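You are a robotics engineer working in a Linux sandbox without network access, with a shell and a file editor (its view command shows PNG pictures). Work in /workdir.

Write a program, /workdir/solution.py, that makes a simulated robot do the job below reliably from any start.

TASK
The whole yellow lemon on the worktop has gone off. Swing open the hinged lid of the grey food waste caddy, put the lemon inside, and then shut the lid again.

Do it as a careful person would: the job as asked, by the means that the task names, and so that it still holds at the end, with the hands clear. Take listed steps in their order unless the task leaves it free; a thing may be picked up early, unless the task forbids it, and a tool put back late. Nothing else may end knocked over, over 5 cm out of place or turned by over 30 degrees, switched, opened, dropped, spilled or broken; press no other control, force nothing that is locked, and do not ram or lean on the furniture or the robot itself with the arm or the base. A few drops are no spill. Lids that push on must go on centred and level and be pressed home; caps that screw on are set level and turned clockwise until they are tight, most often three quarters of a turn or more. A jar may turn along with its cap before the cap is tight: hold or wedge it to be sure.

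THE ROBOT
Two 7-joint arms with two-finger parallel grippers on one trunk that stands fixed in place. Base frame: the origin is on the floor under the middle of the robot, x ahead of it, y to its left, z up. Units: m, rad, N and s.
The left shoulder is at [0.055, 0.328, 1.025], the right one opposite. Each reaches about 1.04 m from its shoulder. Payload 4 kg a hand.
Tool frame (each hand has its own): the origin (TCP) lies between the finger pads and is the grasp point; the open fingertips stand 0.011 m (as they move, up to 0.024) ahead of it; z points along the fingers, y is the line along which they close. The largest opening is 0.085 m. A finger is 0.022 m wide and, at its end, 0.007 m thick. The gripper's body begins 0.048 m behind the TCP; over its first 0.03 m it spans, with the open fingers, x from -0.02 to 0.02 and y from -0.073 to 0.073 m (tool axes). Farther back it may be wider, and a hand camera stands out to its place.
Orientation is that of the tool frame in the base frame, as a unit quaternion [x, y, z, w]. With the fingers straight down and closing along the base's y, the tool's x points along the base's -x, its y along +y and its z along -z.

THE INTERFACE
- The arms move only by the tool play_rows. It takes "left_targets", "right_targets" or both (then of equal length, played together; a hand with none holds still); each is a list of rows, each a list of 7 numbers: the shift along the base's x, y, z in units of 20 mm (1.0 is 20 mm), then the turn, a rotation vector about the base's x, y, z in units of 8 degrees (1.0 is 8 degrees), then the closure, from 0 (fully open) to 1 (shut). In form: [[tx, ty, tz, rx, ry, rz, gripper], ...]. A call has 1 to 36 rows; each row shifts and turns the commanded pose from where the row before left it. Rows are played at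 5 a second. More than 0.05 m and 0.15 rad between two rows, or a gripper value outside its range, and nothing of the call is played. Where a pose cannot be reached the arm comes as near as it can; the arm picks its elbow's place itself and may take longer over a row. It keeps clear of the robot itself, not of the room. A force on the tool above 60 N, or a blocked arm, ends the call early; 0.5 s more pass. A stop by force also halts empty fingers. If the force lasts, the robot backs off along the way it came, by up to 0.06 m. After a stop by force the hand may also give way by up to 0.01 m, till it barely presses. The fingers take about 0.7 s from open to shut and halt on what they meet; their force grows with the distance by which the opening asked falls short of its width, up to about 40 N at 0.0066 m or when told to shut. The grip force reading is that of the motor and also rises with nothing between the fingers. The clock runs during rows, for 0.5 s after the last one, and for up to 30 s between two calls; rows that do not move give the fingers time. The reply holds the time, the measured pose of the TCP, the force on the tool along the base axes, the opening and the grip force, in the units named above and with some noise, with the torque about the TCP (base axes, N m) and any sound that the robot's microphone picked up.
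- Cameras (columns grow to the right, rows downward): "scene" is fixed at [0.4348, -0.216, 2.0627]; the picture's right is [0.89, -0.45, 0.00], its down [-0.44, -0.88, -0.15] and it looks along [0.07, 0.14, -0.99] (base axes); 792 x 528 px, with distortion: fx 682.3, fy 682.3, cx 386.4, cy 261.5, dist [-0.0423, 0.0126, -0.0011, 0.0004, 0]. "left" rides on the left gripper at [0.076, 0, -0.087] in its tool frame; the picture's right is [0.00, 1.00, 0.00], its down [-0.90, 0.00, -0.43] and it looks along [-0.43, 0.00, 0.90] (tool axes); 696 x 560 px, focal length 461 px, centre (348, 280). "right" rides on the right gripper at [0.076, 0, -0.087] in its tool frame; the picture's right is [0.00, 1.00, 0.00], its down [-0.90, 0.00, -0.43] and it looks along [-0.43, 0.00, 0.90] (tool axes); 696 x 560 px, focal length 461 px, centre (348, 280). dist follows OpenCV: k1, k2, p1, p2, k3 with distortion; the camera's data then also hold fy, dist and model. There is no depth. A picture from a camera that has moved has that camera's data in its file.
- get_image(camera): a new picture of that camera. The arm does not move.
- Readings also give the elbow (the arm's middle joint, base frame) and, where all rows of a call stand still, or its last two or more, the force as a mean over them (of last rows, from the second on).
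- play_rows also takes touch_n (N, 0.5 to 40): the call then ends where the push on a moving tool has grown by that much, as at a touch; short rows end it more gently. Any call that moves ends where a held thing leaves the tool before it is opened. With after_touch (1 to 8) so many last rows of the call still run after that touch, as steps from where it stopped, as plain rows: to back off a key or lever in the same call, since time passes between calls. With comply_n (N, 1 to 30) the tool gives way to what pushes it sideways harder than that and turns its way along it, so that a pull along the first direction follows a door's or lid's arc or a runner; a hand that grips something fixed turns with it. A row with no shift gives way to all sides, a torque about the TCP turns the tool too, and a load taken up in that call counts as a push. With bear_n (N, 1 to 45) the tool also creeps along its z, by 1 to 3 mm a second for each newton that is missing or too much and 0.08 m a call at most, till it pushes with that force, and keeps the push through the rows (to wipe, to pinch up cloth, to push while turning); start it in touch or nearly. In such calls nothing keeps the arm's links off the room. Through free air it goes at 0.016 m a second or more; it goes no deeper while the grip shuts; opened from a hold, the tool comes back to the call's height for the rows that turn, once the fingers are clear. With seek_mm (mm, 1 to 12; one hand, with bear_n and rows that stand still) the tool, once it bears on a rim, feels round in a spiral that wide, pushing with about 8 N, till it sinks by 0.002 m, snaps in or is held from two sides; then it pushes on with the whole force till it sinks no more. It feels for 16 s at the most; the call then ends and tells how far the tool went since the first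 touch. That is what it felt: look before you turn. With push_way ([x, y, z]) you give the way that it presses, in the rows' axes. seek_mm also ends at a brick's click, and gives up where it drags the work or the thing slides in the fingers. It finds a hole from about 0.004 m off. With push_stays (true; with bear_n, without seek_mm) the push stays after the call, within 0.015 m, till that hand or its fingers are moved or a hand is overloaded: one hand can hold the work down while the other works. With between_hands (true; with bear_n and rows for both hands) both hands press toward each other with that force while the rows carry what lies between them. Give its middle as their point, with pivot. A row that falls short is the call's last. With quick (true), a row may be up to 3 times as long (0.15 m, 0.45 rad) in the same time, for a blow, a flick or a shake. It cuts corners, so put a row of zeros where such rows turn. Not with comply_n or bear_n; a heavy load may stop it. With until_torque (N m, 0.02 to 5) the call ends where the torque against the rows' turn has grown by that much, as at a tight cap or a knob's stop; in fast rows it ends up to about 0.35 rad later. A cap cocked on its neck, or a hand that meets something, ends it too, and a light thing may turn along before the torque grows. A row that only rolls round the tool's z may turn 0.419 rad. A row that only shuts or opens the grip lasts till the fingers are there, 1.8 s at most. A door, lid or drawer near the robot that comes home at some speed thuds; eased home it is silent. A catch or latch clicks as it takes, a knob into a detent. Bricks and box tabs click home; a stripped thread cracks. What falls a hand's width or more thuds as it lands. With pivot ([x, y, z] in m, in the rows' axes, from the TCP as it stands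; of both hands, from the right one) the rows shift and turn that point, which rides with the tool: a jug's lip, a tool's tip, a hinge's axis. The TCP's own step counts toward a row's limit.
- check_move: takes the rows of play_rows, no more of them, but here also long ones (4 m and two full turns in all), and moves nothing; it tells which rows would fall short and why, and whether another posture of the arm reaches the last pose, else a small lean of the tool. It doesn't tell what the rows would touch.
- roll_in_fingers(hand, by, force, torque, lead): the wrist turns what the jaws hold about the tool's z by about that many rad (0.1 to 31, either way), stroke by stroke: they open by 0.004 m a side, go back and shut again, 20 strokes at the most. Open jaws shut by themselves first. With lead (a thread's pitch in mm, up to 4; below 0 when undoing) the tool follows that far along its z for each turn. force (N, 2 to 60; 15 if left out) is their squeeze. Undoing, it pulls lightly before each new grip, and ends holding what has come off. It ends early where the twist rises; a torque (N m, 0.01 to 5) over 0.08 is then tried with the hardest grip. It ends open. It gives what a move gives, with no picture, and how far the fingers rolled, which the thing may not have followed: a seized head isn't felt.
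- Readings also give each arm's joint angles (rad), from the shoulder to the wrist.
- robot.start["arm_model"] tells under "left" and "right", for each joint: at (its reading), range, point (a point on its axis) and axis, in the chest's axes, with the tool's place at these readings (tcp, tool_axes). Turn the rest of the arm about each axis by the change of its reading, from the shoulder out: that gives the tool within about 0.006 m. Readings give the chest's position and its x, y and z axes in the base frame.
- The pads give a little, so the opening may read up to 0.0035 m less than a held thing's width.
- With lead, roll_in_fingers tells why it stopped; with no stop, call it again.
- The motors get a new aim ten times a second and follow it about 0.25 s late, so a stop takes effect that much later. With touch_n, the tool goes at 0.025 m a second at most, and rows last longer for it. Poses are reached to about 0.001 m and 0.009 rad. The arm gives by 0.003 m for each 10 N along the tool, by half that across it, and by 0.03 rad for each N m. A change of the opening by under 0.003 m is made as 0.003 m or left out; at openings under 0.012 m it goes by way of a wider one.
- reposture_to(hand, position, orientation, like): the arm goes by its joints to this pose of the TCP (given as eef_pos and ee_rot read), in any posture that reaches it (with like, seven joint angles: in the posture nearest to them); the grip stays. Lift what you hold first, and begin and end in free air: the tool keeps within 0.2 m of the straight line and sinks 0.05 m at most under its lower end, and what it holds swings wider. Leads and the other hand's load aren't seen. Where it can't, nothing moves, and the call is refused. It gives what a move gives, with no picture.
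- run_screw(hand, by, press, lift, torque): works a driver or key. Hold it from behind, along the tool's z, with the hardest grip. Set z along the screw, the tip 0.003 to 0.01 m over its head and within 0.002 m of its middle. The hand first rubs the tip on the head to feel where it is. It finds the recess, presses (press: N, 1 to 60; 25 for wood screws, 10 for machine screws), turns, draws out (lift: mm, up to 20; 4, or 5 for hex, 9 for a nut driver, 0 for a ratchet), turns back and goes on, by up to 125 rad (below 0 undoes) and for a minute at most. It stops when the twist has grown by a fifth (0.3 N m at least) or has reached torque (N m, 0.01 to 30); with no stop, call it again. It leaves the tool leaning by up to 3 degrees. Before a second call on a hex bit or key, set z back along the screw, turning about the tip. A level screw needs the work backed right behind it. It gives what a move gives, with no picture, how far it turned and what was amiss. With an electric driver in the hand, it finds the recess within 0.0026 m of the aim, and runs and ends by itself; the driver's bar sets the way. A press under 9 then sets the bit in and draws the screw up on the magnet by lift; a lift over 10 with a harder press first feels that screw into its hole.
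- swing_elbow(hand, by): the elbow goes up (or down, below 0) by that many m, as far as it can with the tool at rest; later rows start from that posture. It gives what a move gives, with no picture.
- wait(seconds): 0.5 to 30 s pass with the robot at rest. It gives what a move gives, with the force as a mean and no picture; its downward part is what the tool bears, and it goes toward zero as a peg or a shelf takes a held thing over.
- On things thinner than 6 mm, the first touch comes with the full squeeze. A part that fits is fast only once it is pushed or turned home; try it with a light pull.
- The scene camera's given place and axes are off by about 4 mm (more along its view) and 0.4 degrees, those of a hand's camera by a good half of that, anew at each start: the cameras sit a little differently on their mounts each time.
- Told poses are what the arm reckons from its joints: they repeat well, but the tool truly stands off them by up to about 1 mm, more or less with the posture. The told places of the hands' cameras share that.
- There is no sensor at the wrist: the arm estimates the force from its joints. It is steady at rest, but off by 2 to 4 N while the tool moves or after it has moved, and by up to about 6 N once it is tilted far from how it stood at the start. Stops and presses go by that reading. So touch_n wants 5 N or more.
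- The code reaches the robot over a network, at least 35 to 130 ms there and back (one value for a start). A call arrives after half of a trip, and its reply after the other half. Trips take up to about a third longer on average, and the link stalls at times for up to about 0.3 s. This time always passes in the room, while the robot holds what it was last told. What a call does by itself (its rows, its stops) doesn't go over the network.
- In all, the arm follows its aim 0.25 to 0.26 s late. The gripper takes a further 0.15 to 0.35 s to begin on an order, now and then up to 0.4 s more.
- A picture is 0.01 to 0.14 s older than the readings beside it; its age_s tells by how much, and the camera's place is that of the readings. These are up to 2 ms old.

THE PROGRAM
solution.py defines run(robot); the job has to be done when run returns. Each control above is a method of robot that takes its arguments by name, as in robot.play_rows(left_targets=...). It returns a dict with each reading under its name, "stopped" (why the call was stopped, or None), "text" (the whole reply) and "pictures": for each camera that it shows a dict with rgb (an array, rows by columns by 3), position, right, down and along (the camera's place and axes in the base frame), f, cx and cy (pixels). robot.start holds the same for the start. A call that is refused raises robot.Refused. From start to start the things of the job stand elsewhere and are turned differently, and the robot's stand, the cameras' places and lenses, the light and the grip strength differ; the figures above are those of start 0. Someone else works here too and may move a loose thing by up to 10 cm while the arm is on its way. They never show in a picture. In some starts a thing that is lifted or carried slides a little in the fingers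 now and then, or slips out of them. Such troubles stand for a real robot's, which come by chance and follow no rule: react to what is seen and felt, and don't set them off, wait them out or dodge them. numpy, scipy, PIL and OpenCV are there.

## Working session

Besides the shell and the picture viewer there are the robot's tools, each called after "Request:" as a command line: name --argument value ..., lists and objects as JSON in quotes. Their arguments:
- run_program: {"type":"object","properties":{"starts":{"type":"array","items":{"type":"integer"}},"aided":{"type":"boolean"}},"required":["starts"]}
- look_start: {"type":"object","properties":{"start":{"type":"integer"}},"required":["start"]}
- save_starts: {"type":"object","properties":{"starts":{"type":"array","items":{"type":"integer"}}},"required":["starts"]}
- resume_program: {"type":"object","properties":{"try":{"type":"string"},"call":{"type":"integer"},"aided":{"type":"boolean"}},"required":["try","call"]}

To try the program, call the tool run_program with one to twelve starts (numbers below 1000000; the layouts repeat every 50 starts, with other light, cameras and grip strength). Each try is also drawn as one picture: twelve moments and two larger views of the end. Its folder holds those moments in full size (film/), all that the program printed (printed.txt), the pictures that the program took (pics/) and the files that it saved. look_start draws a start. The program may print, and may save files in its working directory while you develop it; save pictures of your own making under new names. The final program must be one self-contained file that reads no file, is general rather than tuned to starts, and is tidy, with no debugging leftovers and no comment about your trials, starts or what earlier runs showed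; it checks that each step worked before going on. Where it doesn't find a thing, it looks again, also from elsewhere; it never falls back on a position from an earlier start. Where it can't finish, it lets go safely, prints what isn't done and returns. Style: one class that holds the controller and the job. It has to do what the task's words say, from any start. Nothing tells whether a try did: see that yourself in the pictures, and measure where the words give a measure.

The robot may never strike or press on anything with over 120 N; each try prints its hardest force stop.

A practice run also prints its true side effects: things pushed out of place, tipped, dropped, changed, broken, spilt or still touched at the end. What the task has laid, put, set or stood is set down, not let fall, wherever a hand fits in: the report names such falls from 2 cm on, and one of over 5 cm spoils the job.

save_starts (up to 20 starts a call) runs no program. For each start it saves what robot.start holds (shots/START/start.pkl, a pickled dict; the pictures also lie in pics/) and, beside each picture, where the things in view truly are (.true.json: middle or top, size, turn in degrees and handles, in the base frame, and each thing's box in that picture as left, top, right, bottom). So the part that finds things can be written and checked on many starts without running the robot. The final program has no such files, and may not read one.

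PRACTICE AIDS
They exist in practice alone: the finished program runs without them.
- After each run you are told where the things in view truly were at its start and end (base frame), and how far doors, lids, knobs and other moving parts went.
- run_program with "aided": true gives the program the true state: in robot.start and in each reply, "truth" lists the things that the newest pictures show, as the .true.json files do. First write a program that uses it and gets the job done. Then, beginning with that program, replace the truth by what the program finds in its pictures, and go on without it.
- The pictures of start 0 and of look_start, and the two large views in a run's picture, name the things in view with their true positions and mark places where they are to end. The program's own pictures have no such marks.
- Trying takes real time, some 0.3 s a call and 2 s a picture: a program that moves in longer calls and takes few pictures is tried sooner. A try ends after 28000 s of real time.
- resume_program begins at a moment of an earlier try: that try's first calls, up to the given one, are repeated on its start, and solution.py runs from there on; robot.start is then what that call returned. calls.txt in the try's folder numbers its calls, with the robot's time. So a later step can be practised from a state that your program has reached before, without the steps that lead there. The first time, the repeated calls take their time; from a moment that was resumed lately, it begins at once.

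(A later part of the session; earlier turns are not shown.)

```bash
cd /workdir; sed -n 480,1000p dev/main.py; cat dev/log.py
```

```text
                return 0.002 * ((errors / spread) ** 2).sum(1) - seen.mean(1)

            error, _ = minimise(cost, error, spread * blur / 4)
        shift, R = frames(error)
        return CAMERA_PLACE - shift @ R, {name: np.array(axis) @ R for name, axis in CAMERA_AXES.items()}

    def look(self, camera):
        reply = self.robot.get_image(camera=camera)
        self.state.update(reply)
        view = dict(reply["pictures"][camera])
        if camera in SIDE:
            (p, R), (place, axes) = self.pose(camera), self.mounts[camera]
            self.aim[camera] = p, R
            view.update({name: R @ axis for name, axis in axes.items()}, position=p + R @ place)
            balls = self.balls(camera)
            balls = balls[balls[:, 2] > -0.07]
            view["covers"] = np.column_stack([placed(balls[:, :3], p, R), balls[:, 3] + 0.002])
        return view

    def overview(self):
        """A picture of the whole scene, with both arms out of the way."""
        for hand in SIDE:
            self.rest(hand)
        return self.look("scene")

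    def find_caddy(self):
        """Search the whole scene for the caddy and tell its lid's state."""
        for _ in range(3):
            view = self.overview()
            for rough in search_caddy(view):
                fits = [(*fit_caddy([view], rough + [0, 0, 0, quarter * np.pi / 2, 0, 0], lid, 0.008, (3, 1.5, 0.8)), lid)
                        for quarter in range(4) for lid in (0.0, OPEN)]
                score, pose, lid = max(fits, key=lambda fit: fit[0])
                if score > 0.42:
                    self.caddy, self.lid = pose, lid
                    if self.inward is None:
                        self.inward, self.front = worktop_edge(view, pose[:3])
                    return
        raise RuntimeError("the caddy can't be found")

    def survey(self, view):
        """Refine the caddy's pose from close by; gives how far it was off, or infinity if it isn't seen."""
        edges, steps = visible_edges(view, self.caddy, self.lid), np.linspace(-0.03, 0.03, 21)
        if len(edges[0]) < 20:
            return np.inf
        poses = pose_grid(self.caddy[0] + steps, self.caddy[1] + steps, self.caddy[3] + 3 * steps[::2])
        starts = peaks(poses, support(view, 3, *edges, *frames(poses)).mean(1), 0.005)
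        score, pose = max((fit_caddy([view], start, self.lid, 0.002, (2.5, 1.2)) for start in starts), key=lambda fit: fit[0])
        if score < 0.36:
            return np.inf
        off = np.linalg.norm((pose - self.caddy)[:4] * [1, 1, 1, 0.1])
        self.caddy = pose
        return off

    def confirm(self, views):
        """Fit the caddy to all these pictures at once; tells whether the last one still shows it there."""
        _, self.caddy = fit_caddy(views, self.caddy, self.lid, 0.0015, (2.5, 1.2))
        return fit_caddy(views[-1:], self.caddy, self.lid, 0.0005, (1.2,))[0] > 0.3

    def spot_lemon(self, view):
        """The lemon's centre and heading if the picture shows all of it outside the caddy."""
        for centre, heading, (short, long) in yellow_blobs(view, WORKTOP + LEMON_RADIUS):
            if 0.049 < short < 0.068 and long < 0.095 and not self.in_caddy(centre):
                return centre, heading
        return None

    def in_caddy(self, point):
        origin, axes = frames(self.caddy)
        return outside(*((point - origin) @ axes)[:2], 0.078, 0.091, 0.03) < 0

    def sees_lemon_inside(self, view):
        blobs = yellow_blobs(view, self.caddy[2] + CADDY_FLOOR + LEMON_RADIUS)
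        return any(self.in_caddy(centre) and size[0] > 0.012 for centre, _, size in blobs)

    def search_lemon(self):
        """Look for the lemon along the worktop with the hands' cameras."""
        along = np.cross(UP, self.inward)
        for offset in (0.2, -0.2, 0.45, -0.45, 0.7):
            spot = self.strip_point(offset) + 0.35 * UP
            hand = "left" if spot[1] > 0 else "right"
            if self.travel(hand, *self.ease(hand, spot, np.column_stack([self.inward, -along, -UP]))):
                lemon = self.spot_lemon(self.look(hand))
                if lemon:
                    return lemon
        raise RuntimeError("the lemon can't be found")

    def strip_point(self, offset):
        """A point on the free front strip of the worktop, so far to the left of the caddy."""
        point = self.caddy[:3] + offset * np.cross(UP, self.inward)
        return point + (self.front + 0.11 - point @ self.inward) * self.inward

    # ------------------------------------------------------------ planning

    def balls(self, hand):
        return np.vstack([hand_balls(self.width(hand)), self.load[hand]])

    def slack(self, hand, p, R, balls, lid, room):
        """Margins of tool poses: to the room, and to the arm's reach and joint ranges."""
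        q = joints_for(hand, p, R)
        wrist, elbow = p - HAND * R[..., 2], elbow_at(hand, q)
        forearm = wrist[..., None, :] + np.linspace(0, 1, 8)[:, None] * (elbow - wrist)[..., None, :]
        points = np.concatenate([placed(balls[:, :3], p, R), forearm], -2)
        origin, axes = frames(self.caddy)
        gap = np.minimum(caddy_gap((points - origin) @ axes, np.asarray(lid)[..., None]), points[..., 2] - WORKTOP)
        gap = np.minimum(gap, self.front + CLEAR_DEPTH - points @ self.inward)
        gap = (gap - np.r_[balls[:, 3], np.full(8, 0.052)]) / np.r_[np.full(len(balls), room), np.full(8, max(room, 0.03))]
        span = wrist - shoulder(hand)
        # With the elbow swung to the best side, the wrist has to bend only this much.
        least_bend = (np.arccos((unit(span) * R[..., 2]).sum(-1).clip(-1, 1))
                      - np.arccos((unit(span) * unit(wrist - elbow)).sum(-1).clip(-1, 1)))
        return np.stack([gap.min(-1), (0.732 - np.linalg.norm(span, axis=-1)) / 0.04, (2.5 - q[..., 2]) / 0.3,
                         (2.8 - np.abs(q[..., 3])) / 0.8, (q[..., 4] - 0.15) / 0.35, (2.45 - q[..., 4]) / 0.6,
                         (2.0 - least_bend) / 0.25, (2.95 - np.abs(q[..., 5])) / 0.7], -1)

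    def ease(self, hand, p, R):
        """A comfortable pose in free air near the given one."""
        balls, spread = self.balls(hand), np.array([0.02] * 3 + [0.15] * 3)

        def poses(changes):
            shift, twist = frames(changes)
            return p + shift, twist @ R

        def cost(changes):
            return penalty(self.slack(hand, *poses(changes), balls, self.lid, 0.04)) + 0.15 * ((changes / spread) ** 2).sum(1)

        return poses(minimise(cost, np.zeros(6), spread, 8)[0])

    def viewpoint(self, hand, p, R):
        """A pose near the given one from which the camera looks down on the caddy's top and lid, past the fingers."""
        balls, spread = self.balls(hand), np.array([0.06] * 3 + [0.15] * 3)
        corners = ring(0.096, 0.109, 0.04, 0.0, 8)[0] + [0.096, 0, 0]
        corners = placed(np.vstack([corners, corners @ turn(1, self.lid)]) + HINGE, *frames(self.caddy))

        def poses(changes):
            shift, twist = frames(changes)
            return p + shift, twist @ R

        def cost(changes):
            places, turns = poses(changes)
            local = ((corners - places[:, None]) @ turns - CAMERA_PLACE) @ np.transpose(list(CAMERA_AXES.values()))
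            x, y = np.moveaxis(local[..., :2] / local[..., 2:].clip(min=0.01), -1, 0)
            cut = (np.abs(x) - 0.66).clip(min=0) + (np.abs(y + 0.18) - 0.36).clip(min=0)
            low = (0.65 - unit(places + turns @ CAMERA_PLACE - corners[:8].mean(0))[:, 2]).clip(min=0)
            return (penalty(self.slack(hand, places, turns, balls, self.lid, 0.07)) + 8 * cut.mean(1) + 8 * low ** 2
                    + 0.02 * ((changes / spread) ** 2).sum(1))

        return poses(minimise(cost, np.zeros(6), 2 * spread, 20)[0])

    def plan_route(self, hand, start, goal):
        """Poses along a short sweep of the joints that bends round the caddy."""
        first, last = joints_for(hand, *start), joints_for(hand, *goal)
        balls, t = self.balls(hand), np.linspace(0, 1, 25)[1:, None]

        def route(bends):
            return first + t * (last - first) + np.sin(np.pi * t) * bends[..., None, :6] + np.sin(2 * np.pi * t) * bends[..., None, 6:]

        def cost(bends):
            p, R = pose_for(hand, route(bends))
            slack = self.slack(hand, p, R, balls, self.lid, 0.05)
            slack[..., 0] = 1 + 2 * (slack[..., 0] - 1).clip(max=0) + 2 * slack[..., 0].clip(max=0)
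            costs = penalty(slack)
            if len(self.load[hand]):
                # A load stays low and over the middle of the free strip, where a slip does no harm.
                costs += ((p @ self.inward - self.front - 0.13) / 0.12) ** 4 + 2 * (p[..., 2] - WORKTOP)
            return costs.mean(1) + 0.3 * (bends[:, :6] ** 2 + 4 * bends[:, 6:] ** 2).sum(1)

        size = min(1.0, np.abs(last - first).max() + 0.05)
        bends, _ = minimise(cost, np.zeros(12), size * np.repeat([0.3, 0.1], 6), 10, 96)
        p, R = pose_for(hand, route(bends))
        p[-1], R[-1] = goal
        return p, R

    def tab_pose(self, pinch, lean, lid, gap=0.0):
        """Tool poses that hold the tab, or stand off it by a gap, at lid angles and leans."""
        across, roll, flip = pinch
        origin, axes = frames(self.caddy)
        lid_axes = axes @ turn(1, -lid)
        R = lid_axes @ turn(1, -lean) @ turn(0, np.pi + roll)
        depth = 0.004 + TAB_WIDTH / 2 * abs(np.sin(roll)) if roll else 0.0025
        contact = np.array([across, 0, pad_tip(TAB_WIDTH * np.cos(roll)) - depth])
        return origin + axes @ HINGE + lid_axes @ (TAB + [gap, 0, 0]) - R @ contact, R * [flip, flip, 1]

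    def plan_swings(self):
        """Ways to swing the lid, the best first: cost, hand, pinch and the lean at each angle of the arc."""
        balls, plans = hand_balls(0.075, with_fingertips=False), []
        for hand in SIDE:
            for across, roll, (low, high), (shut_low, shut_high) in PINCHES:
                for flip in (1, -1):
                    pinch = across, np.radians(roll), flip
                    degrees = np.arange(low, high + 1, 2.5)
                    leans = np.radians(degrees)
                    p, R = self.tab_pose(pinch, leans, ARC[:, None])
                    costs = penalty(self.slack(hand, p, R, balls, ARC[:, None], 0.01)) + (degrees.clip(min=0) / 35) ** 4
                    costs[0, (degrees < shut_low) | (degrees > shut_high)] = np.inf
                    q = joints_for(hand, p, R)
                    total, trail = costs[0], []
                    for k in range(1, len(ARC)):
                        ways = total[:, None] + ((q[k] - q[k - 1][:, None]) ** 2).sum(-1) + 2 * (leans - leans[:, None]) ** 2
                        trail.append(ways.argmin(0))
                        total = ways.min(0) + costs[k]
                    picks = [total.argmin()]
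                    for before in reversed(trail):
                        picks.append(before[picks[-1]])
                    plans.append((total.min() + 0.01 * abs(roll), hand, pinch, leans[picks[::-1]]))
        return sorted(plans, key=lambda plan: plan[0])

    def plan_grasp(self, hand, centre, heading):
        """The cost and pose of the best grip round the lemon's waist."""
        balls, limits = hand_balls(0.08), np.array([0.3, 0.95, 0.2])

        def rotation(angles, yaw):
            return turn(2, yaw + angles[..., 0]) @ turn(1, angles[..., 1]) @ turn(0, np.pi + angles[..., 2])

        def cost(angles, yaw):
            R = rotation(angles, yaw)[:, None]
            p = centre + 0.003 * UP + np.array([0, 0, 0.05])[:, None] * UP - np.array([0, 0.05, 0])[:, None] * R[..., 2]
            slack = self.slack(hand, p, R, balls[balls[:, 2] < -0.02], self.lid, 0.015)
            return penalty(slack).mean(1) + 0.5 * ((angles / limits) ** 2 + 4 * (angles / limits) ** 8).sum(1)

        options = [(*minimise(lambda angles: cost(angles, yaw), np.zeros(3), limits / 2, 6), yaw) for yaw in (heading, heading + np.pi)]
        angles, value, yaw = min(options, key=lambda option: option[1])
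        return value, centre + 0.003 * UP, rotation(angles, yaw)

    def plan_descent(self, hand, load):
        """The cost and poses of the best way from above the caddy down to its floor, or as deep as the arm gets."""
        origin, axes = frames(self.caddy)
        balls = np.vstack([hand_balls(0.07), load])
        lowest = CADDY_FLOOR + LEMON_REACH + 0.01

        def path(ends, t):
            bottom = ends[..., None, :6].clip(min=[-1, -1, lowest, -9, -9, -9])
            top = bottom * [1, 1, 0, 1, 1, 1] + np.insert(ends[..., None, 6:], 2, 0.26, -1)
            p, R = frames(top + t[:, None] * (bottom - top))
            return origin + p @ axes.T, R * [1, -1, -1]

        def cost(ends, t=np.linspace(0, 1, 12)):
            p, R = path(ends, t)
            costs = penalty(self.slack(hand, p, R, balls, OPEN, 0.012))
            inside = outside(ends[:, 0], ends[:, 1], 0.05, 0.06, 0.02).clip(min=0)
            return (costs.mean(1) + costs.max(1) + 60 * np.abs(ends[:, 2] - lowest) + 1000 * inside
                    + (ends[:, 4:6] ** 2).sum(1) + (ends[:, 8:] ** 2).sum(1))

        rng = np.random.default_rng(0)
        seeds = np.zeros((3000, 11))
        seeds[:, :6] = rng.uniform([-0.05, -0.06, lowest, -np.pi, -0.65, -0.65], [0.05, 0.06, 0.14, np.pi, 0.65, 0.65], (3000, 6))
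        seeds = seeds[np.argsort(cost(seeds, np.ones(1)))[:150]]
        spread = [0.01, 0.01, 0.015, 0.2, 0.1, 0.1, 0.03, 0.03, 0.1, 0.1, 0.1]
        results = []
        for _ in range(3):
            seeds = seeds[np.argsort(cost(seeds))]
            results.append(minimise(cost, seeds[0], spread, 16, 120))
            seeds = np.vstack([seeds[np.cos(seeds[:, 3] - seeds[0, 3]) < 0.8], seeds[-1]])
        ends, value = min(results, key=lambda result: result[1])
        return value, *path(ends, np.linspace(0, 1, 12))

    # ------------------------------------------------------------ the lid

    def stand_off(self, pinch, lean, distance):
        p, R = self.tab_pose(pinch, lean, self.lid, gap=0.008)
        return p - distance * R[:, 2], R

    def reach_tab(self, hand, pinch, lean, press):
        """Bring the open fingers to the lid's rim on both sides of the tab, looking on the way."""
        if not self.travel(hand, *self.viewpoint(hand, *self.stand_off(pinch, lean, 0.1))):
            return False
        views = [self.look(hand)]
        if self.survey(views[0]) > 0.03 or not self.travel(hand, *self.ease(hand, *self.stand_off(pinch, lean, 0.09))):
            return False
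        views.append(self.look(hand))
        if not self.confirm(views):
            return False
        self.follow(hand, *self.stand_off(pinch, lean, 0.03), step=0.012)
        if not self.confirm(views + [self.look(hand)]):
            return False
        return (self.follow(hand, *self.stand_off(pinch, lean, 0.0), step=0.005)
                and self.follow(hand, *self.tab_pose(pinch, lean, self.lid, -press), step=0.002))

    def swing_once(self, plan, goal, press):
        """Pinch the tab and carry it along the lid's arc; tells whether the lid is then seen at its goal."""
        _, hand, pinch, leans = plan
        arc, leans = (ARC, leans) if goal else (ARC[::-1], leans[::-1])
        width = TAB_WIDTH * np.cos(pinch[1])
        held = self.reach_tab(hand, pinch, leans[0], press)
        if held:
            self.grip(hand, width - 0.006)
            held = abs(self.width(hand) - TAB_WIDTH) < 0.0035
        if held:
            angles = np.clip(arc, np.radians(0.5), OPEN - np.radians(1.5))
            p, R = self.tab_pose(pinch, leans, angles, -press / 2)
            held = self.follow(hand, p[1:-1], R[1:-1], step=0.01) and self.follow(hand, p[-1], R[-1], step=0.002)
            held = held and abs(self.width(hand) - TAB_WIDTH) < 0.0035
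        if held:
            self.lid = goal
        self.back_off(hand)
        return held and self.travel(hand, *self.viewpoint(hand, *self.aim[hand])) and self.survey(self.look(hand)) < 0.03

    def back_off(self, hand):
        """Open the fingers and take them away from the tab: outward from the hinge, then backward."""
        self.grip(hand, FULL_OPENING)
        (p, R), (origin, axes) = self.aim[hand], frames(self.caddy)
        outward = unit((p - origin) @ axes * [1, 0, 1] - HINGE) @ axes.T
        self.follow(hand, [p + 0.008 * outward, p + 0.008 * outward - 0.03 * R[:, 2]], [R, R], step=0.006)
        self.follow(hand, *self.ease(hand, p + 0.008 * outward - 0.08 * R[:, 2], R), step=0.015)

    def swing_lid(self, goal):
        for attempt in range(6):
            if self.lid == goal:
                return
            plan = self.plan_swings()[attempt // 3]
            if not self.swing_once(plan, goal, 0.0015 + 0.0005 * (attempt % 3)):
                self.find_caddy()
        if self.lid != goal:
            raise RuntimeError("the lid's tab can't be held")

    # ------------------------------------------------------------ the lemon

    def lemon_balls(self, R, heading):
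        """The lemon in the frame of a tool that has just gripped it."""
        along = turn(2, heading)[:, 0] @ R
        return np.array([[*(k * along - 0.003 * UP @ R), radius] for k, radius in ((-0.022, 0.021), (0, 0.03), (0.022, 0.021))])

    def holds_lemon(self, hand):
        if self.opening[hand] == 0 and self.width(hand) > 0.035:
            return True
        self.load[hand] = np.zeros((0, 4))
        return False

    def pick_lemon(self, hand, lemon):
        for distance in (0.11, 0.06):
            _, p, R = self.plan_grasp(hand, *lemon)
            if not self.travel(hand, *self.ease(hand, p - distance * R[:, 2], R)):
                return False
            expected, lemon = lemon, self.spot_lemon(self.look(hand))
            if lemon is None or np.linalg.norm(lemon[0] - expected[0]) > distance / 4:
                return False
        _, p, R = self.plan_grasp(hand, *lemon)
        self.follow(hand, p - 0.05 * R[:, 2], R, step=0.01)
        if self.follow(hand, p, R, step=0.005, touch_n=15):
            self.grip(hand, 0.0)
        if not self.holds_lemon(hand):
            self.grip(hand, FULL_OPENING)
            self.follow(hand, p - 0.08 * R[:, 2], R, step=0.015)
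            return False
        self.load[hand], self.picked_at = self.lemon_balls(R, lemon[1]), (p, R)
        self.follow(hand, p + 0.05 * UP, R, step=0.01)
        return self.holds_lemon(hand)

    def clearance(self, hand, floor):
        """How high the held lemon hangs over a level."""
        load = self.load[hand]
        return (placed(load[:, :3], *self.aim[hand])[:, 2] - load[:, 3]).min() - floor

    def set_down(self, hand, floor, opening):
        """Lower the held lemon onto what lies under it and let go."""
        p, R = self.aim[hand]
        self.follow(hand, p - max(self.clearance(hand, floor), 0.001) * UP, R, step=0.004, touch_n=10)
        self.load[hand] = np.zeros((0, 4))
        self.grip(hand, opening)

    def lay_down(self, hand, p, R):
        """Put the held lemon back on the worktop, at a pose like the one that picked it up."""
        if self.travel(hand, p + 0.04 * UP, R) and self.holds_lemon(hand):
            self.set_down(hand, WORKTOP, FULL_OPENING)
            self.follow(hand, self.aim[hand][0] - 0.1 * R[:, 2], R, step=0.015)

    def hand_over(self, hand):
        """Lay the held lemon where the other arm reaches it well."""
        (other,), (p, R), balls = set(SIDE) - {hand}, self.picked_at, self.balls(hand)

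        def poses(choices):
            spots = np.array([self.strip_point(offset) for offset in choices[:, 0]])
            return spots + (p[2] - spots[:, 2:]) * UP, turn(2, choices[:, 1]) @ R

        def cost(choices):
            spots, turned = poses(choices)
            distance = np.linalg.norm((spots - shoulder(other))[:, :2], axis=1)
            return (penalty(self.slack(hand, spots + 0.04 * UP, turned, balls, self.lid, 0.04)) + 0.05 * choices[:, 1] ** 2
                    + 20 * (distance - 0.6).clip(min=0) + 100 * (0.24 - np.abs(choices[:, 0])).clip(min=0))

        offset = (p - self.caddy[:3]) @ np.cross(UP, self.inward)
        (spot,), (turned,) = poses(minimise(cost, [0.3 * np.sign(offset), 0], [0.08, 0.6], 6)[0][None])
        self.lay_down(hand, spot, turned)

    def put_in(self, hand):
        """Take the held lemon down to the caddy's floor; tells whether it is seen to lie there."""
        for _ in range(3):
            _, p, R = self.plan_descent(hand, self.load[hand])
            if not self.travel(hand, p[0], R[0]):
                return False
            before, view = self.caddy, self.look(hand)
            if not self.holds_lemon(hand):
                return self.sees_lemon_inside(view)
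            off = self.survey(view)
            if off > 0.04:
                return False
            if off > 0.008:
                continue
            p += self.caddy[:3] - before[:3]
            self.follow(hand, p, R, step=0.005, touch_n=15)
            reached = np.linalg.norm(p - self.aim[hand][0], axis=1).argmin()
            floor = self.caddy[2] + CADDY_FLOOR
            if self.holds_lemon(hand) and self.clearance(hand, floor) < 0.045:
                self.set_down(hand, floor, 0.072)
            self.follow(hand, p[reached::-1], R[reached::-1], step=0.012)
            if not self.holds_lemon(hand):
                self.grip(hand, FULL_OPENING)
                return self.sees_lemon_inside(self.look(hand))
        return False

    def bin_lemon(self):
        for _ in range(7):
            scene = self.overview()
            if self.sees_lemon_inside(scene):
                return
            lemon = self.spot_lemon(scene) or self.search_lemon()
            grasps = {hand: self.plan_grasp(hand, *lemon) for hand in SIDE}
            descents = {hand: self.plan_descent(hand, self.lemon_balls(grasps[hand][2], lemon[1]))[0] for hand in SIDE}
            picker, placer = min(((a, b) for a in SIDE for b in SIDE),
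                                 key=lambda pair: grasps[pair[0]][0] + descents[pair[1]] + 3 * (pair[0] != pair[1]))
            if self.pick_lemon(picker, lemon):
                if picker != placer:
                    self.hand_over(picker)
                elif self.put_in(picker):
                    return
            self.let_go()
            self.find_caddy()
            self.swing_lid(OPEN)
        raise RuntimeError("the lemon can't be brought into the caddy")

    # ------------------------------------------------------------ the job

    def let_go(self):
        for hand in SIDE:
            if self.holds_lemon(hand):
                self.lay_down(hand, *self.picked_at)
            if self.opening[hand] != FULL_OPENING:
                self.grip(hand, FULL_OPENING)

    def run(self):
        steps = [("open the lid", lambda: self.swing_lid(OPEN)), ("put the lemon inside", self.bin_lemon),
                 ("shut the lid", lambda: self.swing_lid(0.0))]
        try:
            for hand in SIDE:
                self.unfold(hand)
            self.find_caddy()
            while steps:
                steps[0][1]()
                steps.pop(0)
            print("Done: the lemon lies in the caddy and the lid is shut.")
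        except (RuntimeError, self.robot.Refused) as trouble:
            print(f"Not done: {', '.join(name for name, _ in steps)} ({trouble}).")
            self.let_go()
        if self.caddy is not None:
            for hand in SIDE:
                self.rest(hand)


def run(robot):
    CaddyJob(robot).run()


import pickle, time as _time
np.set_printoptions(precision=3, suppress=True, linewidth=200)
class Logged(CaddyJob):
    truth = {}
    views = []
    def t(s): return '%5.1f' % s.state['time_s']
    def true_caddy(s):
        c, l = s.truth.get('food waste caddy'), s.truth.get('food waste caddy lid')
        return None if not (c and l) else (np.array(c['centre']), np.radians(c['yaw'] - 90), l['now'], np.array(l['handles'][0]))
    def err(s):
        t = s.true_caddy()
        if t is None or s.caddy is None: return ''
        o, A = frames(s.caddy); L = A @ turn(1, -s.lid)
        return 'true %s lid %.0f xy err %s tab err(u,s,n) %s' % (t[0][:2], t[2], np.round((o - t[0])[:2] * 1000), np.round((o + A @ HINGE + L @ [.1965, 0, .004] - t[3]) @ L * 1000, 1))
    def look(s, camera):
        v = super().look(camera)
        for t in s.state.get('truth') or []: s.truth[t['name']] = t
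        s.views.append(dict(view=dict(v), camera=camera, caddy=s.caddy, lid=s.lid, truth=dict(s.truth), why=__import__('inspect').stack()[1].function, t=s.state['time_s']))
        s.last = v
        return v
    def note(s, hand, reply):
        aim = s.aim[hand]; ok = super().note(hand, reply)
        if not ok or np.linalg.norm(s.pose(hand)[0] - aim[0]) > .003: print(s.t(), '  !!' if not ok else '  ..', hand, reply['stopped'], [(k, reply[k]) for k in reply if not k.startswith(('left_', 'right_', 'chest', 'time', 'text', 'pict', 'truth', 'stopped'))], s.state[hand + '_wrist_force'], (s.pose(hand)[0] - aim[0]) * 1000, '%.3f' % Rotation.from_matrix(s.pose(hand)[1] @ aim[1].T).magnitude(), s.state[hand + '_joint angles'])
        for l in reply['text'].split('\n'):
            if 'sound' in l or 'thud' in l or 'heard' in l: print(s.t(), '  ##', l)
        return ok
    def survey(s, view):
        r = super().survey(view)
        print(s.t(), 'survey %.4f score %.2f' % (r, fit_caddy([s.last], s.caddy, s.lid, 0.0001, (1.2,))[0]), s.err()); return r
    def confirm(s, views):
        r = super().confirm(views)
        print(s.t(), 'confirm', r, 'score %.2f' % fit_caddy(views[-1:], s.caddy, s.lid, 0.0005, (1.2,))[0], s.err()); return r
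    def find_caddy(s):
        super().find_caddy(); print(s.t(), 'find_caddy', s.caddy, '%.0f' % np.degrees(s.lid), s.err())
    def sees_lemon_inside(s, view):
        r = super().sees_lemon_inside(view); print(s.t(), 'inside', r, s.truth.get('lemon', {}).get('centre')); return r
    def spot_lemon(s, view):
        r = super().spot_lemon(view); t = s.truth.get('lemon')
        print(s.t(), 'lemon', r and (r[0], round(float(r[1]), 2)), t and t['centre'], '' if r else yellow_blobs(s.last, .929)); return r
    def grip(s, hand, o):
        super().grip(hand, o)
        if o < .08: print(s.t(), 'grip', hand, '%.4f' % o, s.width(hand), s.state[hand + '_grasp_force'], s.state[hand + '_wrist_force'])
    def raise_elbow(s, hand):
        e = lambda: np.linalg.norm(elbow_at(hand, joints_for(hand, *s.aim[hand])) - s.state[hand + '_elbow']); a = e()
        super().raise_elbow(hand)
        print(s.t(), 'at', hand, s.pose(hand)[0], 'elbow off %.3f -> %.3f' % (a, e()), np.round(s.state[hand + '_joint angles'], 2))
    def swing_once(s, plan, goal, press):
        print(s.t(), 'SWING %.1f' % plan[0], plan[1], np.array(plan[2]), np.degrees(plan[3][::4])); r = super().swing_once(plan, goal, press); print(s.t(), 'swing', r); return r
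    def pick_lemon(s, hand, lemon):
        r = super().pick_lemon(hand, lemon); print(s.t(), 'PICK', hand, r, s.width(hand)); return r
    def put_in(s, hand):
        r = super().put_in(hand); print(s.t(), 'PUT', hand, r, s.truth.get('lemon', {}).get('centre'), s.err()); return r
    def back_off(s, hand):
        print(s.t(), 'back_off', s.width(hand), s.state[hand + '_wrist_force'], s.state[hand + '_joint angles']); super().back_off(hand)
    def hand_over(s, hand):
        print(s.t(), 'HANDOVER'); super().hand_over(hand)
    def set_down(s, hand, floor, o):
        a = s.pose(hand)[0]; super().set_down(hand, floor, o); print(s.t(), 'set_down', a, s.pose(hand)[0], 'tilt %.0f' % np.degrees(np.arccos(-s.pose(hand)[1][2, 2])))
def run(robot):
    j = Logged(robot); j.views = []; j.truth = {}
    try: j.run()
    finally:
        for v in j.views: v['view'].pop('gradients', None)
        pickle.dump(j.views, open('views.pkl', 'wb'))
        print('END', j.t(), 'cpu %.0f' % _time.process_time())
```

```bash
cd /workdir; ls runs | tail -15; cut -c1-330 runs/016_start1/printed.txt | head -70
```

```text
015_start2
015_start26
015_start3
016_start1
016_start10
016_start14
016_start16
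016_start18
016_start23
016_start26
016_start27
016_start28
016_start29
016_start4
016_start7
 20.6 find_caddy [ 0.711 -0.322  0.9    4.832 -0.     0.001] 0 true [ 0.71 -0.32] lid -0 xy err [ 1. -2.] tab err(u,s,n) [ 2.5  0.3 -0.4]
 20.6 SWING 0.9 right [-0.009  0.244  1.   ] [12.5 12.5 12.5  7.5]
 29.2 at right [ 0.623 -0.328  1.245] elbow off 0.001 -> 0.001 [ 0.06  0.44  0.07  0.7   0.02  1.68 -1.4 ]
 29.2 survey 0.0039 score 0.54 true [ 0.71 -0.32] lid -0 xy err [0. 1.] tab err(u,s,n) [-0.9  1.6  1.1]
 31.7 at right [ 0.698 -0.418  1.183] elbow off 0.003 -> 0.003 [-0.02  0.59  0.11  0.68  0.08  1.51 -1.28]
 31.7 confirm True score 0.41 true [ 0.71 -0.32] lid -0 xy err [0. 1.] tab err(u,s,n) [-1.1  1.4  1.2]
 33.5 confirm True score 0.45 true [ 0.71 -0.32] lid -0 xy err [0. 1.] tab err(u,s,n) [-1.2  1.3  1.4]
 39.5 grip right 0.0619 0.0696 26.6 [3.6, 1.1, 1.2]
 52.5 back_off 0.0696 [2.5, -0.1, 1.8] [0.92, 1.129, 0.761, 0.737, 1.297, 1.651, -1.562]
 60.2 at right [ 0.614 -0.067  1.231] elbow off 0.051 -> 0.051 [ 1.1   0.93  0.55  0.7   0.99  1.74 -1.63]
 60.2 survey 0.0094 score 0.45 true [ 0.709 -0.313] lid 108 xy err [-1.  3.] tab err(u,s,n) [1.7 1.1 2.6]
 60.2 swing True
 70.5 at right [ 0.139 -0.677  1.177] elbow off 0.013 -> 0.013 [-0.45 -0.04  0.88  1.48  0.03  1.55 -0.02]
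 70.5 inside False [0.617, 0.178, 0.928]
 70.5 lemon (array([0.618, 0.174, 0.929]), 3.09) [0.617, 0.178, 0.928] 
 84.4 at right [0.572 0.172 1.031] elbow off 0.012 -> 0.012 [ 0.9   0.84 -0.05  0.71  0.39  1.32  2.14]
 84.4 lemon (array([0.613, 0.179, 0.929]), -0.11) [0.617, 0.178, 0.928] 
 85.6 at right [0.587 0.18  0.986] elbow off 0.009 -> 0.009 [ 0.9   0.9  -0.03  0.74  0.4   1.24  2.07]
 85.6 lemon (array([0.612, 0.179, 0.929]), -0.15) [0.617, 0.178, 0.928] 
 97.5   !! right None [("right joints allow a turn about the tool's z of", [6.109, 0.0])] [3.1, 1.7, -0.8] [-7.189 -5.438 -0.415] 0.741 [0.574, 1.152, -1.379, 0.817, 1.599, 1.62, 3.067]
104.0   !! right None [("right joints allow a turn about the tool's z of", [6.109, 0.0])] [2.3, 1.6, -2.7] [ -9.973 -14.992   9.444] 0.519 [0.499, 1.119, -1.344, 0.984, 1.58, 1.545, 3.056]
105.9   !! right None [('right hand out of reach, approached as far as the arm can', 'row 1 (row 1: joint 7 at its end (1 is at the shoulder); short by 0.001 m and 0.052 rad)'), ("right joints allow a turn about the tool's z of", [6.109, 0.0])] [2.2, 1.6, -2.7] [  5.532 -19.258 -31.076] 1.695 [0.499, 1.121, -1.344, 0.984, 1.58, 
105.9 PICK right False 0.0852
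106.8   !! right None [('right hand out of reach, approached as far as the arm can', 'row 1 (row 1: joint 7 at its end (1 is at the shoulder); short by 0.02 m and 0.017 rad)'), ("right joints allow a turn about the tool's z of", [6.109, 0.0])] [2.0, 1.1, -3.0] [ -67.597  515.109 -404.468] 0.504 [0.496, 1.114, -1.344, 0.979, 1.57
107.7   !! right None [('right hand out of reach, approached as far as the arm can', 'row 1')] [1.3, -0.1, -2.0] [-0.1  0.4 -0.5] 0.001 [0.496, 1.115, -1.344, 0.979, 1.574, 1.546, 3.065]
107.7 at right [0.583 0.16  0.976] elbow off 0.195 -> 0.195 [ 0.5   1.12 -1.34  0.98  1.57  1.55  3.06]
107.7 find_caddy [ 0.71  -0.316  0.9    4.838 -0.002  0.002] 108 true [ 0.709 -0.313] lid 108 xy err [ 1. -3.] tab err(u,s,n) [-1.3  2.3 -1.6]
110.8   !! right None [('right hand out of reach, approached as far as the arm can', 'row 1 (row 1: joint 7 at its end (1 is at the shoulder); short by 0.022 m and 0.017 rad)'), ("right joints allow a turn about the tool's z of", [6.109, 0.0])] [1.8, 0.3, -2.3] [ -73.023  501.666 -392.305] 0.483 [0.49, 1.11, -1.346, 0.986, 1.573
111.7   !! right None [('right hand out of reach, approached as far as the arm can', 'row 1')] [1.8, 0.3, -2.2] [0.  0.  0.1] 0.000 [0.49, 1.11, -1.346, 0.984, 1.573, 1.545, 3.056]
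111.7 at right [0.584 0.158 0.979] elbow off 0.195 -> 0.195 [ 0.49  1.11 -1.35  0.98  1.57  1.54  3.06]
111.7 inside False [0.617, 0.178, 0.928]
111.7 lemon None [0.617, 0.178, 0.928] [(array([0.627, 0.18 , 0.929]), np.float64(2.573595114794832), array([0.041, 0.069]))]
112.6   !! right None [('right hand out of reach, approached as far as the arm can', 'row 1 (row 1: joint 7 at its end (1 is at the shoulder); short by 0.024 m and 0.087 rad)'), ("right joints allow a turn about the tool's z of", [6.109, 0.0])] [1.8, 0.4, -2.2] [ -73.115  312.272 -268.291] 1.766 [0.49, 1.11, -1.346, 0.984, 1.573
113.5   !! right None [('right hand out of reach, approached as far as the arm can', 'row 1')] [1.8, 0.3, -2.2] [0. 0. 0.] 0.000 [0.49, 1.11, -1.346, 0.984, 1.573, 1.545, 3.056]
113.5 at right [0.584 0.158 0.979] elbow off 0.195 -> 0.195 [ 0.49  1.11 -1.35  0.98  1.57  1.54  3.06]
114.4   !! right None [('right hand out of reach, approached as far as the arm can', 'row 1 (row 1: joint 7 at its end (1 is at the shoulder); short by 0.024 m and 0.087 rad)'), ("right joints allow a turn about the tool's z of", [6.109, 0.0])] [1.8, 0.4, -2.2] [ -73.115  312.272 -268.291] 1.766 [0.49, 1.11, -1.346, 0.984, 1.573
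115.2   !! right None [('right hand out of reach, approached as far as the arm can', 'row 1')] [1.8, 0.3, -2.2] [0. 0. 0.] 0.000 [0.49, 1.11, -1.346, 0.984, 1.573, 1.545, 3.056]
115.2 at right [0.584 0.158 0.979] elbow off 0.195 -> 0.195 [ 0.49  1.11 -1.35  0.98  1.57  1.54  3.06]
116.1   !! right None [('right hand out of reach, approached as far as the arm can', 'row 1 (row 1: joint 7 at its end (1 is at the shoulder); short by 0.024 m and 0.087 rad)'), ("right joints allow a turn about the tool's z of", [6.109, 0.0])] [1.8, 0.3, -2.2] [ -73.115  312.272 -268.291] 1.766 [0.49, 1.11, -1.346, 0.984, 1.573
117.0   !! right None [('right hand out of reach, approached as far as the arm can', 'row 1')] [1.8, 0.3, -2.1] [0. 0. 0.] 0.000 [0.49, 1.11, -1.346, 0.984, 1.573, 1.545, 3.056]
117.0 at right [0.584 0.158 0.979] elbow off 0.195 -> 0.195 [ 0.49  1.11 -1.35  0.98  1.57  1.54  3.06]
117.9   !! right None [('right hand out of reach, approached as far as the arm can', 'row 1 (row 1: joint 7 at its end (1 is at the shoulder); short by 0.023 m and 0.035 rad)'), ("right joints allow a turn about the tool's z of", [6.109, 0.0])] [1.5, 1.1, -1.8] [-121.89   233.799 -367.613] 0.723 [0.487, 1.127, -1.388, 0.979, 1.6
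118.8   !! right None [('right hand out of reach, approached as far as the arm can', 'row 1')] [1.0, -0.1, -2.2] [-0.5  0.1  1. ] 0.000 [0.489, 1.112, -1.356, 0.981, 1.581, 1.55, 3.06]
118.8 at right [0.585 0.158 0.98 ] elbow off 0.201 -> 0.197 [ 0.49  1.11 -1.36  0.98  1.58  1.55  3.06]
119.7   !! right None [('right hand out of reach, approached as far as the arm can', 'row 1 (row 1: joint 7 at its end (1 is at the shoulder); short by 0.023 m and 0.035 rad)'), ("right joints allow a turn about the tool's z of", [6.109, 0.0])] [1.4, 0.8, -1.6] [-118.087  226.908 -365.547] 0.827 [0.485, 1.108, -1.356, 0.988, 1.5
120.6   !! right None [('right hand out of reach, approached as far as the arm can', 'row 1')] [1.5, 0.9, -1.6] [0.  0.2 0.1] 0.000 [0.485, 1.108, -1.356, 0.988, 1.581, 1.548, 3.065]
120.6 at right [0.586 0.156 0.982] elbow off 0.197 -> 0.197 [ 0.48  1.11 -1.36  0.99  1.58  1.55  3.06]
121.5   !! right None [('right hand out of reach, approached as far as the arm can', 'row 1 (row 1: joint 7 at its end (1 is at the shoulder); short by 0.023 m and 0.035 rad)'), ("right joints allow a turn about the tool's z of", [6.109, 0.0])] [2.6, 0.0, -3.1] [-124.558  238.629 -373.81 ] 0.740 [0.482, 1.122, -1.391, 0.984, 1.6
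122.4   !! right None [('right hand out of reach, approached as far as the arm can', 'row 1')] [3.1, 0.4, -1.4] [-0.2  0.   0.4] 0.000 [0.483, 1.11, -1.36, 0.984, 1.585, 1.55, 3.068]
122.4 at right [0.587 0.156 0.983] elbow off 0.202 -> 0.197 [ 0.48  1.11 -1.36  0.98  1.58  1.55  3.07]
123.3   !! right None [('right hand out of reach, approached as far as the arm can', 'row 1 (row 1: joint 7 at its end (1 is at the shoulder); short by 0.022 m and 0.017 rad)'), ("right joints allow a turn about the tool's z of", [6.109, 0.0])] [2.4, 2.5, 0.0] [ -67.099  519.738 -388.103] 0.509 [0.475, 1.103, -1.36, 1.0, 1.588, 
124.2   !! right None [('right hand out of reach, approached as far as the arm can', 'row 1')] [3.0, 0.7, -1.4] [0.  0.3 0.7] 0.000 [0.48, 1.086, -1.319, 0.998, 1.553, 1.52, 3.06]
124.2 at right [0.588 0.155 0.986] elbow off 0.199 -> 0.193 [ 0.48  1.09 -1.32  1.    1.55  1.52  3.06]
132.0 at left [0.665 0.14  1.232] elbow off 0.055 -> 0.055 [ 0.11  0.62 -0.65  0.55  0.47  1.63 -0.45]
132.0 lemon (array([0.616, 0.179, 0.929]), 3.07) [0.617, 0.178, 0.928] 
140.7 at left [0.137 0.678 1.177] elbow off 0.005 -> 0.005 [-1.52  0.   -0.16  1.44 -0.    1.55  0.01]
141.6   !! right None [('right hand out of reach, approached as far as the arm can', 'row 1 (row 1: joint 7 at its end (1 is at the shoulder); short by 0.004 m and 0.105 rad)'), ("right joints allow a turn about the tool's z of", [6.109, 0.0])] [0.3, 1.3, -2.8] [ 21.388 -23.943 -44.596] 1.762 [0.48, 1.086, -1.318, 1.0, 1.552, 1.
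142.5   !! right None [('right hand out of reach, approached as far as the arm can', 'row 1')] [0.3, 1.4, -2.8] [0. 0. 0.] 0.002 [0.48, 1.086, -1.318, 1.0, 1.552, 1.518, 3.058]
142.5 at right [0.588 0.155 0.986] elbow off 0.193 -> 0.193 [ 0.48  1.09 -1.32  1.    1.55  1.52  3.06]
143.3   !! right None [('right hand out of reach, approached as far as the arm can', 'row 1 (row 1: joint 7 at its end (1 is at the shoulder); short by 0.004 m and 0.105 rad)'), ("right joints allow a turn about the tool's z of", [6.109, 0.0])] [1.6, 2.0, -3.3] [ 21.188 -25.043 -44.496] 1.762 [0.476, 1.084, -1.319, 1.005, 1.552,
144.2   !! right None [('right hand out of reach, approached as far as the arm can', 'row 1')] [1.0, 1.7, -3.2] [ 0.9 -0.5 -0.1] 0.002 [0.476, 1.086, -1.318, 1.002, 1.55, 1.517, 3.06]
144.2 at right [0.589 0.153 0.986] elbow off 0.194 -> 0.193 [ 0.48  1.09 -1.32  1.    1.55  1.52  3.06]
145.1   !! right None [('right hand out of reach, approached as far as the arm can', 'row 1 (row 1: joint 7 at its end (1 is at the shoulder); short by 0.004 m and 0.105 rad)'), ("right joints allow a turn about the tool's z of", [6.109, 0.0])] [1.0, 1.8, -3.1] [ 22.088 -25.443 -44.596] 1.763 [0.476, 1.086, -1.318, 1.002, 1.55, 
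146.0   !! right None [('right hand out of reach, approached as far as the arm can', 'row 1')] [1.1, 1.7, -3.1] [ 0.  -0.1  0.1] 0.000 [0.476, 1.086, -1.318, 1.002, 1.55, 1.517, 3.06]
146.0 at right [0.589 0.153 0.986] elbow off 0.193 -> 0.193 [ 0.48  1.09 -1.32  1.    1.55  1.52  3.06]
146.0 PICK right False 0.0852
146.8   !! right None [('right hand out of reach, approached as far as the arm can', 'row 1 (row 1: joint 7 at its end (1 is at the shoulder); short by 0.019 m and 0.017 rad)'), ("right joints allow a turn about the tool's z of", [6.109, 0.0])] [1.3, 0.9, 0.6] [ -65.674  511.427 -401.481] 0.614 [0.469, 1.079, -1.319, 1.004, 1.54
147.8   !! right None [('right hand out of reach, approached as far as the arm can', 'row 1')] [1.9, 0.7, 0.4] [ 0.   0.1 -0.3] 0.000 [0.469, 1.079, -1.319, 1.002, 1.548, 1.517, 3.058]
147.8 at right [0.591 0.151 0.99 ] elbow off 0.193 -> 0.193 [ 0.47  1.08 -1.32  1.    1.55  1.52  3.06]
147.8 find_caddy [ 0.71  -0.316  0.9    4.839 -0.002  0.002] 108 true [ 0.709 -0.313] lid 108 xy err [ 1. -3.] tab err(u,s,n) [-1.5  2.5 -1.4]
```

```bash
cd /workdir; cut -c1-330 runs/016_start14/printed.txt | head -50; head -70 runs/016_start14/calls.txt | cut -c1-220
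```

```text
 20.4 find_caddy [ 0.559 -0.271  0.9    4.718  0.001  0.   ] 0 true [ 0.557 -0.276] lid -0 xy err [2. 5.] tab err(u,s,n) [-4.1  3.9 -0.4]
 20.4 SWING 1.2 right [0.009 0.    1.   ] [ -67.5  -97.5 -132.5 -155. ]
 27.8 at right [ 0.56  -0.386  1.234] elbow off 0.005 -> 0.005 [-0.49  0.51  0.11  0.85 -0.84  1.93 -1.3 ]
 27.8 survey 0.0056 score 0.59 true [ 0.557 -0.276] lid -0 xy err [1. 0.] tab err(u,s,n) [0.5 0.1 1. ]
 30.6 at right [ 0.553 -0.475  1.139] elbow off 0.024 -> 0.024 [-0.81  0.84 -0.14  0.87 -0.93  2.02 -1.13]
 30.6 confirm True score 0.55 true [ 0.557 -0.276] lid -0 xy err [1. 2.] tab err(u,s,n) [-1.   0.3 -0.2]
 32.4 confirm True score 0.49 true [ 0.557 -0.276] lid -0 xy err [1. 1.] tab err(u,s,n) [-0.7  0.5  0.1]
 38.1 grip right 0.0640 0.07 28.0 [-1.6, -1.8, 5.0]
 49.1 back_off 0.07 [-0.4, -1.1, 2.9] [-0.161, 0.501, -0.234, 0.757, -0.756, 1.763, -1.831]
 56.9 at right [ 0.514 -0.419  1.29 ] elbow off 0.019 -> 0.019 [-0.76  0.39 -0.14  0.9  -0.8   1.91 -1.29]
 56.9 survey 0.0013 score 0.62 true [ 0.557 -0.273] lid 108 xy err [ 1. -1.] tab err(u,s,n) [-0.9  1.8  0.2]
 56.9 swing True
 62.5 at right [ 0.138 -0.676  1.178] elbow off 0.007 -> 0.007 [-1.15 -0.01  0.2   1.46  0.    1.54  0.01]
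 62.5 inside False [0.528, 0.035, 0.928]
 62.5 lemon (array([0.532, 0.038, 0.929]), -0.92) [0.528, 0.035, 0.928] 
 74.7 at right [0.531 0.041 1.042] elbow off 0.055 -> 0.055 [ 0.51  0.79 -0.48  0.74  0.35  1.67 -1.74]
 74.7 lemon (array([0.53 , 0.033, 0.929]), 2.24) [0.528, 0.035, 0.928] 
 84.2 at right [0.53  0.035 0.992] elbow off 0.142 -> 0.035 [ 0.56  0.75 -0.23  0.94  0.17  1.47  1.48]
 84.2 lemon (array([0.527, 0.037, 0.929]), -0.91) [0.528, 0.035, 0.928] 
 96.7   !! right stopped in row 26 (right hand): the arm was blocked (forearm on something outside); the commanded pose is now the measured one [("right joints allow a turn about the tool's z of", [6.283, 0.0]), ('the right forearm leant on something, up to 67 N', ''), ('hardest press of base, trunk or arm so far', '65 N'), ('st
 99.0   !! right stopped in row 5 (right hand): the arm was blocked (forearm on something outside); the commanded pose is now the measured one [("right joints allow a turn about the tool's z of", [6.283, 0.0]), ('the right forearm leant on something, up to 65 N', ''), ('hardest press of base, trunk or arm so far', '65 N'), ('sto
101.1   !! right None [('right hand out of reach, approached as far as the arm can', 'row 2 (row 2: joint 6, 7 at its end (1 is at the shoulder); short by 0.002 m and 0.052 rad)'), ("right joints allow a turn about the tool's z of", [6.109, 0.0]), ('the right forearm leant on something, up to 23 N', ''), ('hardest press of base,
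101.1 PICK right False 0.0852
102.0   !! right None [('right hand out of reach, approached as far as the arm can', 'row 1 (row 1: joint 6, 7 at its end (1 is at the shoulder); short by 0.022 m and 0.087 rad)'), ("right joints allow a turn about the tool's z of", [6.109, 0.0]), ('the right forearm leant on something, up to 25 N', ''), ('hardest press of base,
102.8   !! right None [('right hand out of reach, approached as far as the arm can', 'row 1'), ('the right forearm leant on something, up to 18 N', ''), ('hardest press of base, trunk or arm so far', '65 N'), ('stops so far', 2)] [-0.3, 0.6, -1.9] [ 0.1 -0.1  0. ] 0.002 [0.312, 1.159, -1.976, 0.93, 1.527, 2.049, 3.065]
102.8 at right [0.508 0.051 1.062] elbow off 0.258 -> 0.258 [ 0.31  1.16 -1.98  0.93  1.53  2.05  3.06]
102.8 find_caddy [ 0.567 -0.266  0.9    4.769 -0.005  0.002] 108 true [ 0.563 -0.27 ] lid 108 xy err [4. 4.] tab err(u,s,n) [1.5 4.4 1.9]
107.4   !! right None [('right hand out of reach, approached as far as the arm can', 'row 1 (row 1: joint 6, 7 at its end (1 is at the shoulder); short by 0.022 m and 0.07 rad)'), ("right joints allow a turn about the tool's z of", [6.109, 0.0]), ('the right forearm leant on something, up to 19 N', ''), ('hardest press of base, 
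108.2   !! right None [('right hand out of reach, approached as far as the arm can', 'row 1'), ('the right forearm leant on something, up to 16 N', ''), ('hardest press of base, trunk or arm so far', '65 N'), ('stops so far', 2)] [-1.3, 0.2, -1.4] [ 0.  -0.1  0. ] 0.000 [0.304, 1.159, -1.981, 0.942, 1.525, 2.04, 3.061]
108.2 at right [0.509 0.051 1.063] elbow off 0.261 -> 0.261 [ 0.3   1.16 -1.98  0.94  1.52  2.04  3.06]
108.2 inside False [0.528, 0.035, 0.928]
108.2 lemon (array([0.534, 0.039, 0.929]), -1.06) [0.528, 0.035, 0.928] 
110.1   !! right None [('right hand out of reach, approached as far as the arm can', 'row 1 (row 1: joint 6, 7 at its end (1 is at the shoulder); short by 0.002 m and 0.087 rad)'), ("right joints allow a turn about the tool's z of", [6.109, 0.0]), ('the right forearm leant on something, up to 22 N', ''), ('hardest press of base,
111.0   !! right None [('right hand out of reach, approached as far as the arm can', 'row 1'), ('the right forearm leant on something, up to 22 N', ''), ('hardest press of base, trunk or arm so far', '65 N'), ('stops so far', 2)] [-0.5, -1.0, -0.1] [-0.1  0.1 -0.2] 0.000 [0.304, 1.166, -2.004, 0.951, 1.539, 2.051, 3.065]
111.0 at right [0.507 0.051 1.065] elbow off 0.266 -> 0.266 [ 0.3   1.17 -2.    0.95  1.54  2.05  3.06]
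111.8   !! right None [('right hand out of reach, approached as far as the arm can', 'row 1 (row 1: joint 6, 7 at its end (1 is at the shoulder); short by 0.002 m and 0.087 rad)'), ("right joints allow a turn about the tool's z of", [6.109, 0.0]), ('the right forearm leant on something, up to 25 N', ''), ('hardest press of base,
112.7   !! right None [('right hand out of reach, approached as far as the arm can', 'row 1'), ('the right forearm leant on something, up to 25 N', ''), ('hardest press of base, trunk or arm so far', '65 N'), ('stops so far', 2)] [-0.7, -0.3, -1.0] [-0.1  0.1  0. ] 0.003 [0.298, 1.166, -2.005, 0.972, 1.539, 2.046, 3.06]
112.7 at right [0.506 0.051 1.065] elbow off 0.271 -> 0.271 [ 0.3   1.17 -2.    0.97  1.54  2.05  3.06]
113.7   !! right None [('right hand out of reach, approached as far as the arm can', 'row 1 (row 1: joint 6, 7 at its end (1 is at the shoulder); short by 0.002 m and 0.087 rad)'), ("right joints allow a turn about the tool's z of", [6.109, 0.0]), ('the right forearm leant on something, up to 26 N', ''), ('hardest press of base,
114.6   !! right None [('right hand out of reach, approached as far as the arm can', 'row 1'), ('the right forearm leant on something, up to 24 N', ''), ('hardest press of base, trunk or arm so far', '65 N'), ('stops so far', 2)] [1.0, -0.5, 0.7] [-0.1  0.1  0.1] 0.002 [0.298, 1.166, -2.004, 0.976, 1.534, 2.046, 3.063]
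114.6 at right [0.504 0.051 1.065] elbow off 0.272 -> 0.272 [ 0.3   1.17 -2.    0.98  1.53  2.05  3.06]
114.6 PICK right False 0.0852
115.5   !! right None [('right hand out of reach, approached as far as the arm can', 'row 1 (row 1: joint 6, 7 at its end (1 is at the shoulder); short by 0.023 m and 0.07 rad)'), ("right joints allow a turn about the tool's z of", [6.109, 0.0]), ('the right forearm leant on something, up to 24 N', ''), ('hardest press of base, 
116.3   !! right None [('right hand out of reach, approached as far as the arm can', 'row 1'), ('the right forearm leant on something, up to 21 N', ''), ('hardest press of base, trunk or arm so far', '65 N'), ('stops so far', 2)] [-0.7, -0.1, 0.1] [0.  0.1 0. ] 0.000 [0.293, 1.164, -2.005, 0.981, 1.532, 2.042, 3.061]
116.3 at right [0.505 0.051 1.066] elbow off 0.273 -> 0.273 [ 0.29  1.16 -2.    0.98  1.53  2.04  3.06]
116.3 find_caddy [ 0.57  -0.266  0.9    4.803 -0.002  0.001] 108 true [ 0.566 -0.27 ] lid 108 xy err [4. 4.] tab err(u,s,n) [1.3 4.1 3.1]
119.8   !! right None [('right hand out of reach, approached as far as the arm can', 'row 1 (row 1: joint 6, 7 at its end (1 is at the shoulder); short by 0.022 m and 0.07 rad)'), ("right joints allow a turn about the tool's z of", [6.109, 0.0]), ('the right forearm leant on something, up to 21 N', ''), ('hardest press of base, 
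120.6   !! right None [('right hand out of reach, approached as far as the arm can', 'row 1'), ('the right forearm leant on something, up to 16 N', ''), ('hardest press of base, trunk or arm so far', '65 N'), ('stops so far', 2)] [-0.3, 0.3, -0.6] [-0.1  0.  -0.1] 0.000 [0.29, 1.162, -2.005, 0.983, 1.532, 2.039, 3.063]
120.6 at right [0.506 0.05  1.067] elbow off 0.273 -> 0.273 [ 0.29  1.16 -2.    0.98  1.53  2.04  3.06]
120.6 inside False [0.528, 0.035, 0.928]
1 1.7 s play_rows
2 10.3 s reposture_to
3 11.6 s play_rows
4 20.4 s reposture_to
5 20.4 s get_image
6 27.8 s play_rows
7 27.9 s get_image
8 30.6 s play_rows
9 30.6 s get_image
10 32.4 s play_rows
11 32.4 s get_image
12 34.3 s play_rows
13 35.9 s play_rows
14 38.1 s play_rows
15 45.8 s play_rows
16 49.1 s play_rows
17 50.7 s play_rows
18 52.6 s play_rows
19 54.0 s play_rows
20 56.9 s play_rows
21 56.9 s get_image
22 62.5 s play_rows
23 62.5 s get_image
24 69.2 s play_rows
25 74.7 s play_rows
26 74.7 s get_image
27 81.9 s play_rows
28 84.2 s swing_elbow
29 84.3 s get_image
30 90.3 s play_rows
31 96.7 s play_rows
32 99.0 s play_rows
33 100.2 s play_rows
34 101.1 s play_rows
35 102.0 s play_rows
36 102.8 s swing_elbow
37 102.8 s get_image
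38 107.4 s play_rows
39 108.2 s swing_elbow
40 108.3 s get_image
41 110.1 s play_rows
42 111.0 s swing_elbow
43 111.8 s play_rows
44 112.7 s swing_elbow
45 113.7 s play_rows
46 114.6 s swing_elbow
47 115.5 s play_rows
48 116.3 s swing_elbow
49 116.3 s get_image
50 119.8 s play_rows
51 120.6 s swing_elbow
52 120.7 s get_image
53 122.5 s play_rows
54 123.3 s swing_elbow
55 124.2 s play_rows
56 125.0 s swing_elbow
57 125.9 s play_rows
58 126.8 s swing_elbow
59 127.6 s play_rows
60 128.5 s swing_elbow
61 128.5 s get_image
62 131.1 s play_rows
63 131.9 s swing_elbow
64 131.9 s get_image
65 133.8 s play_rows
66 134.6 s swing_elbow
67 135.5 s play_rows
68 136.3 s swing_elbow
69 137.2 s play_rows
70 138.0 s swing_elbow
```

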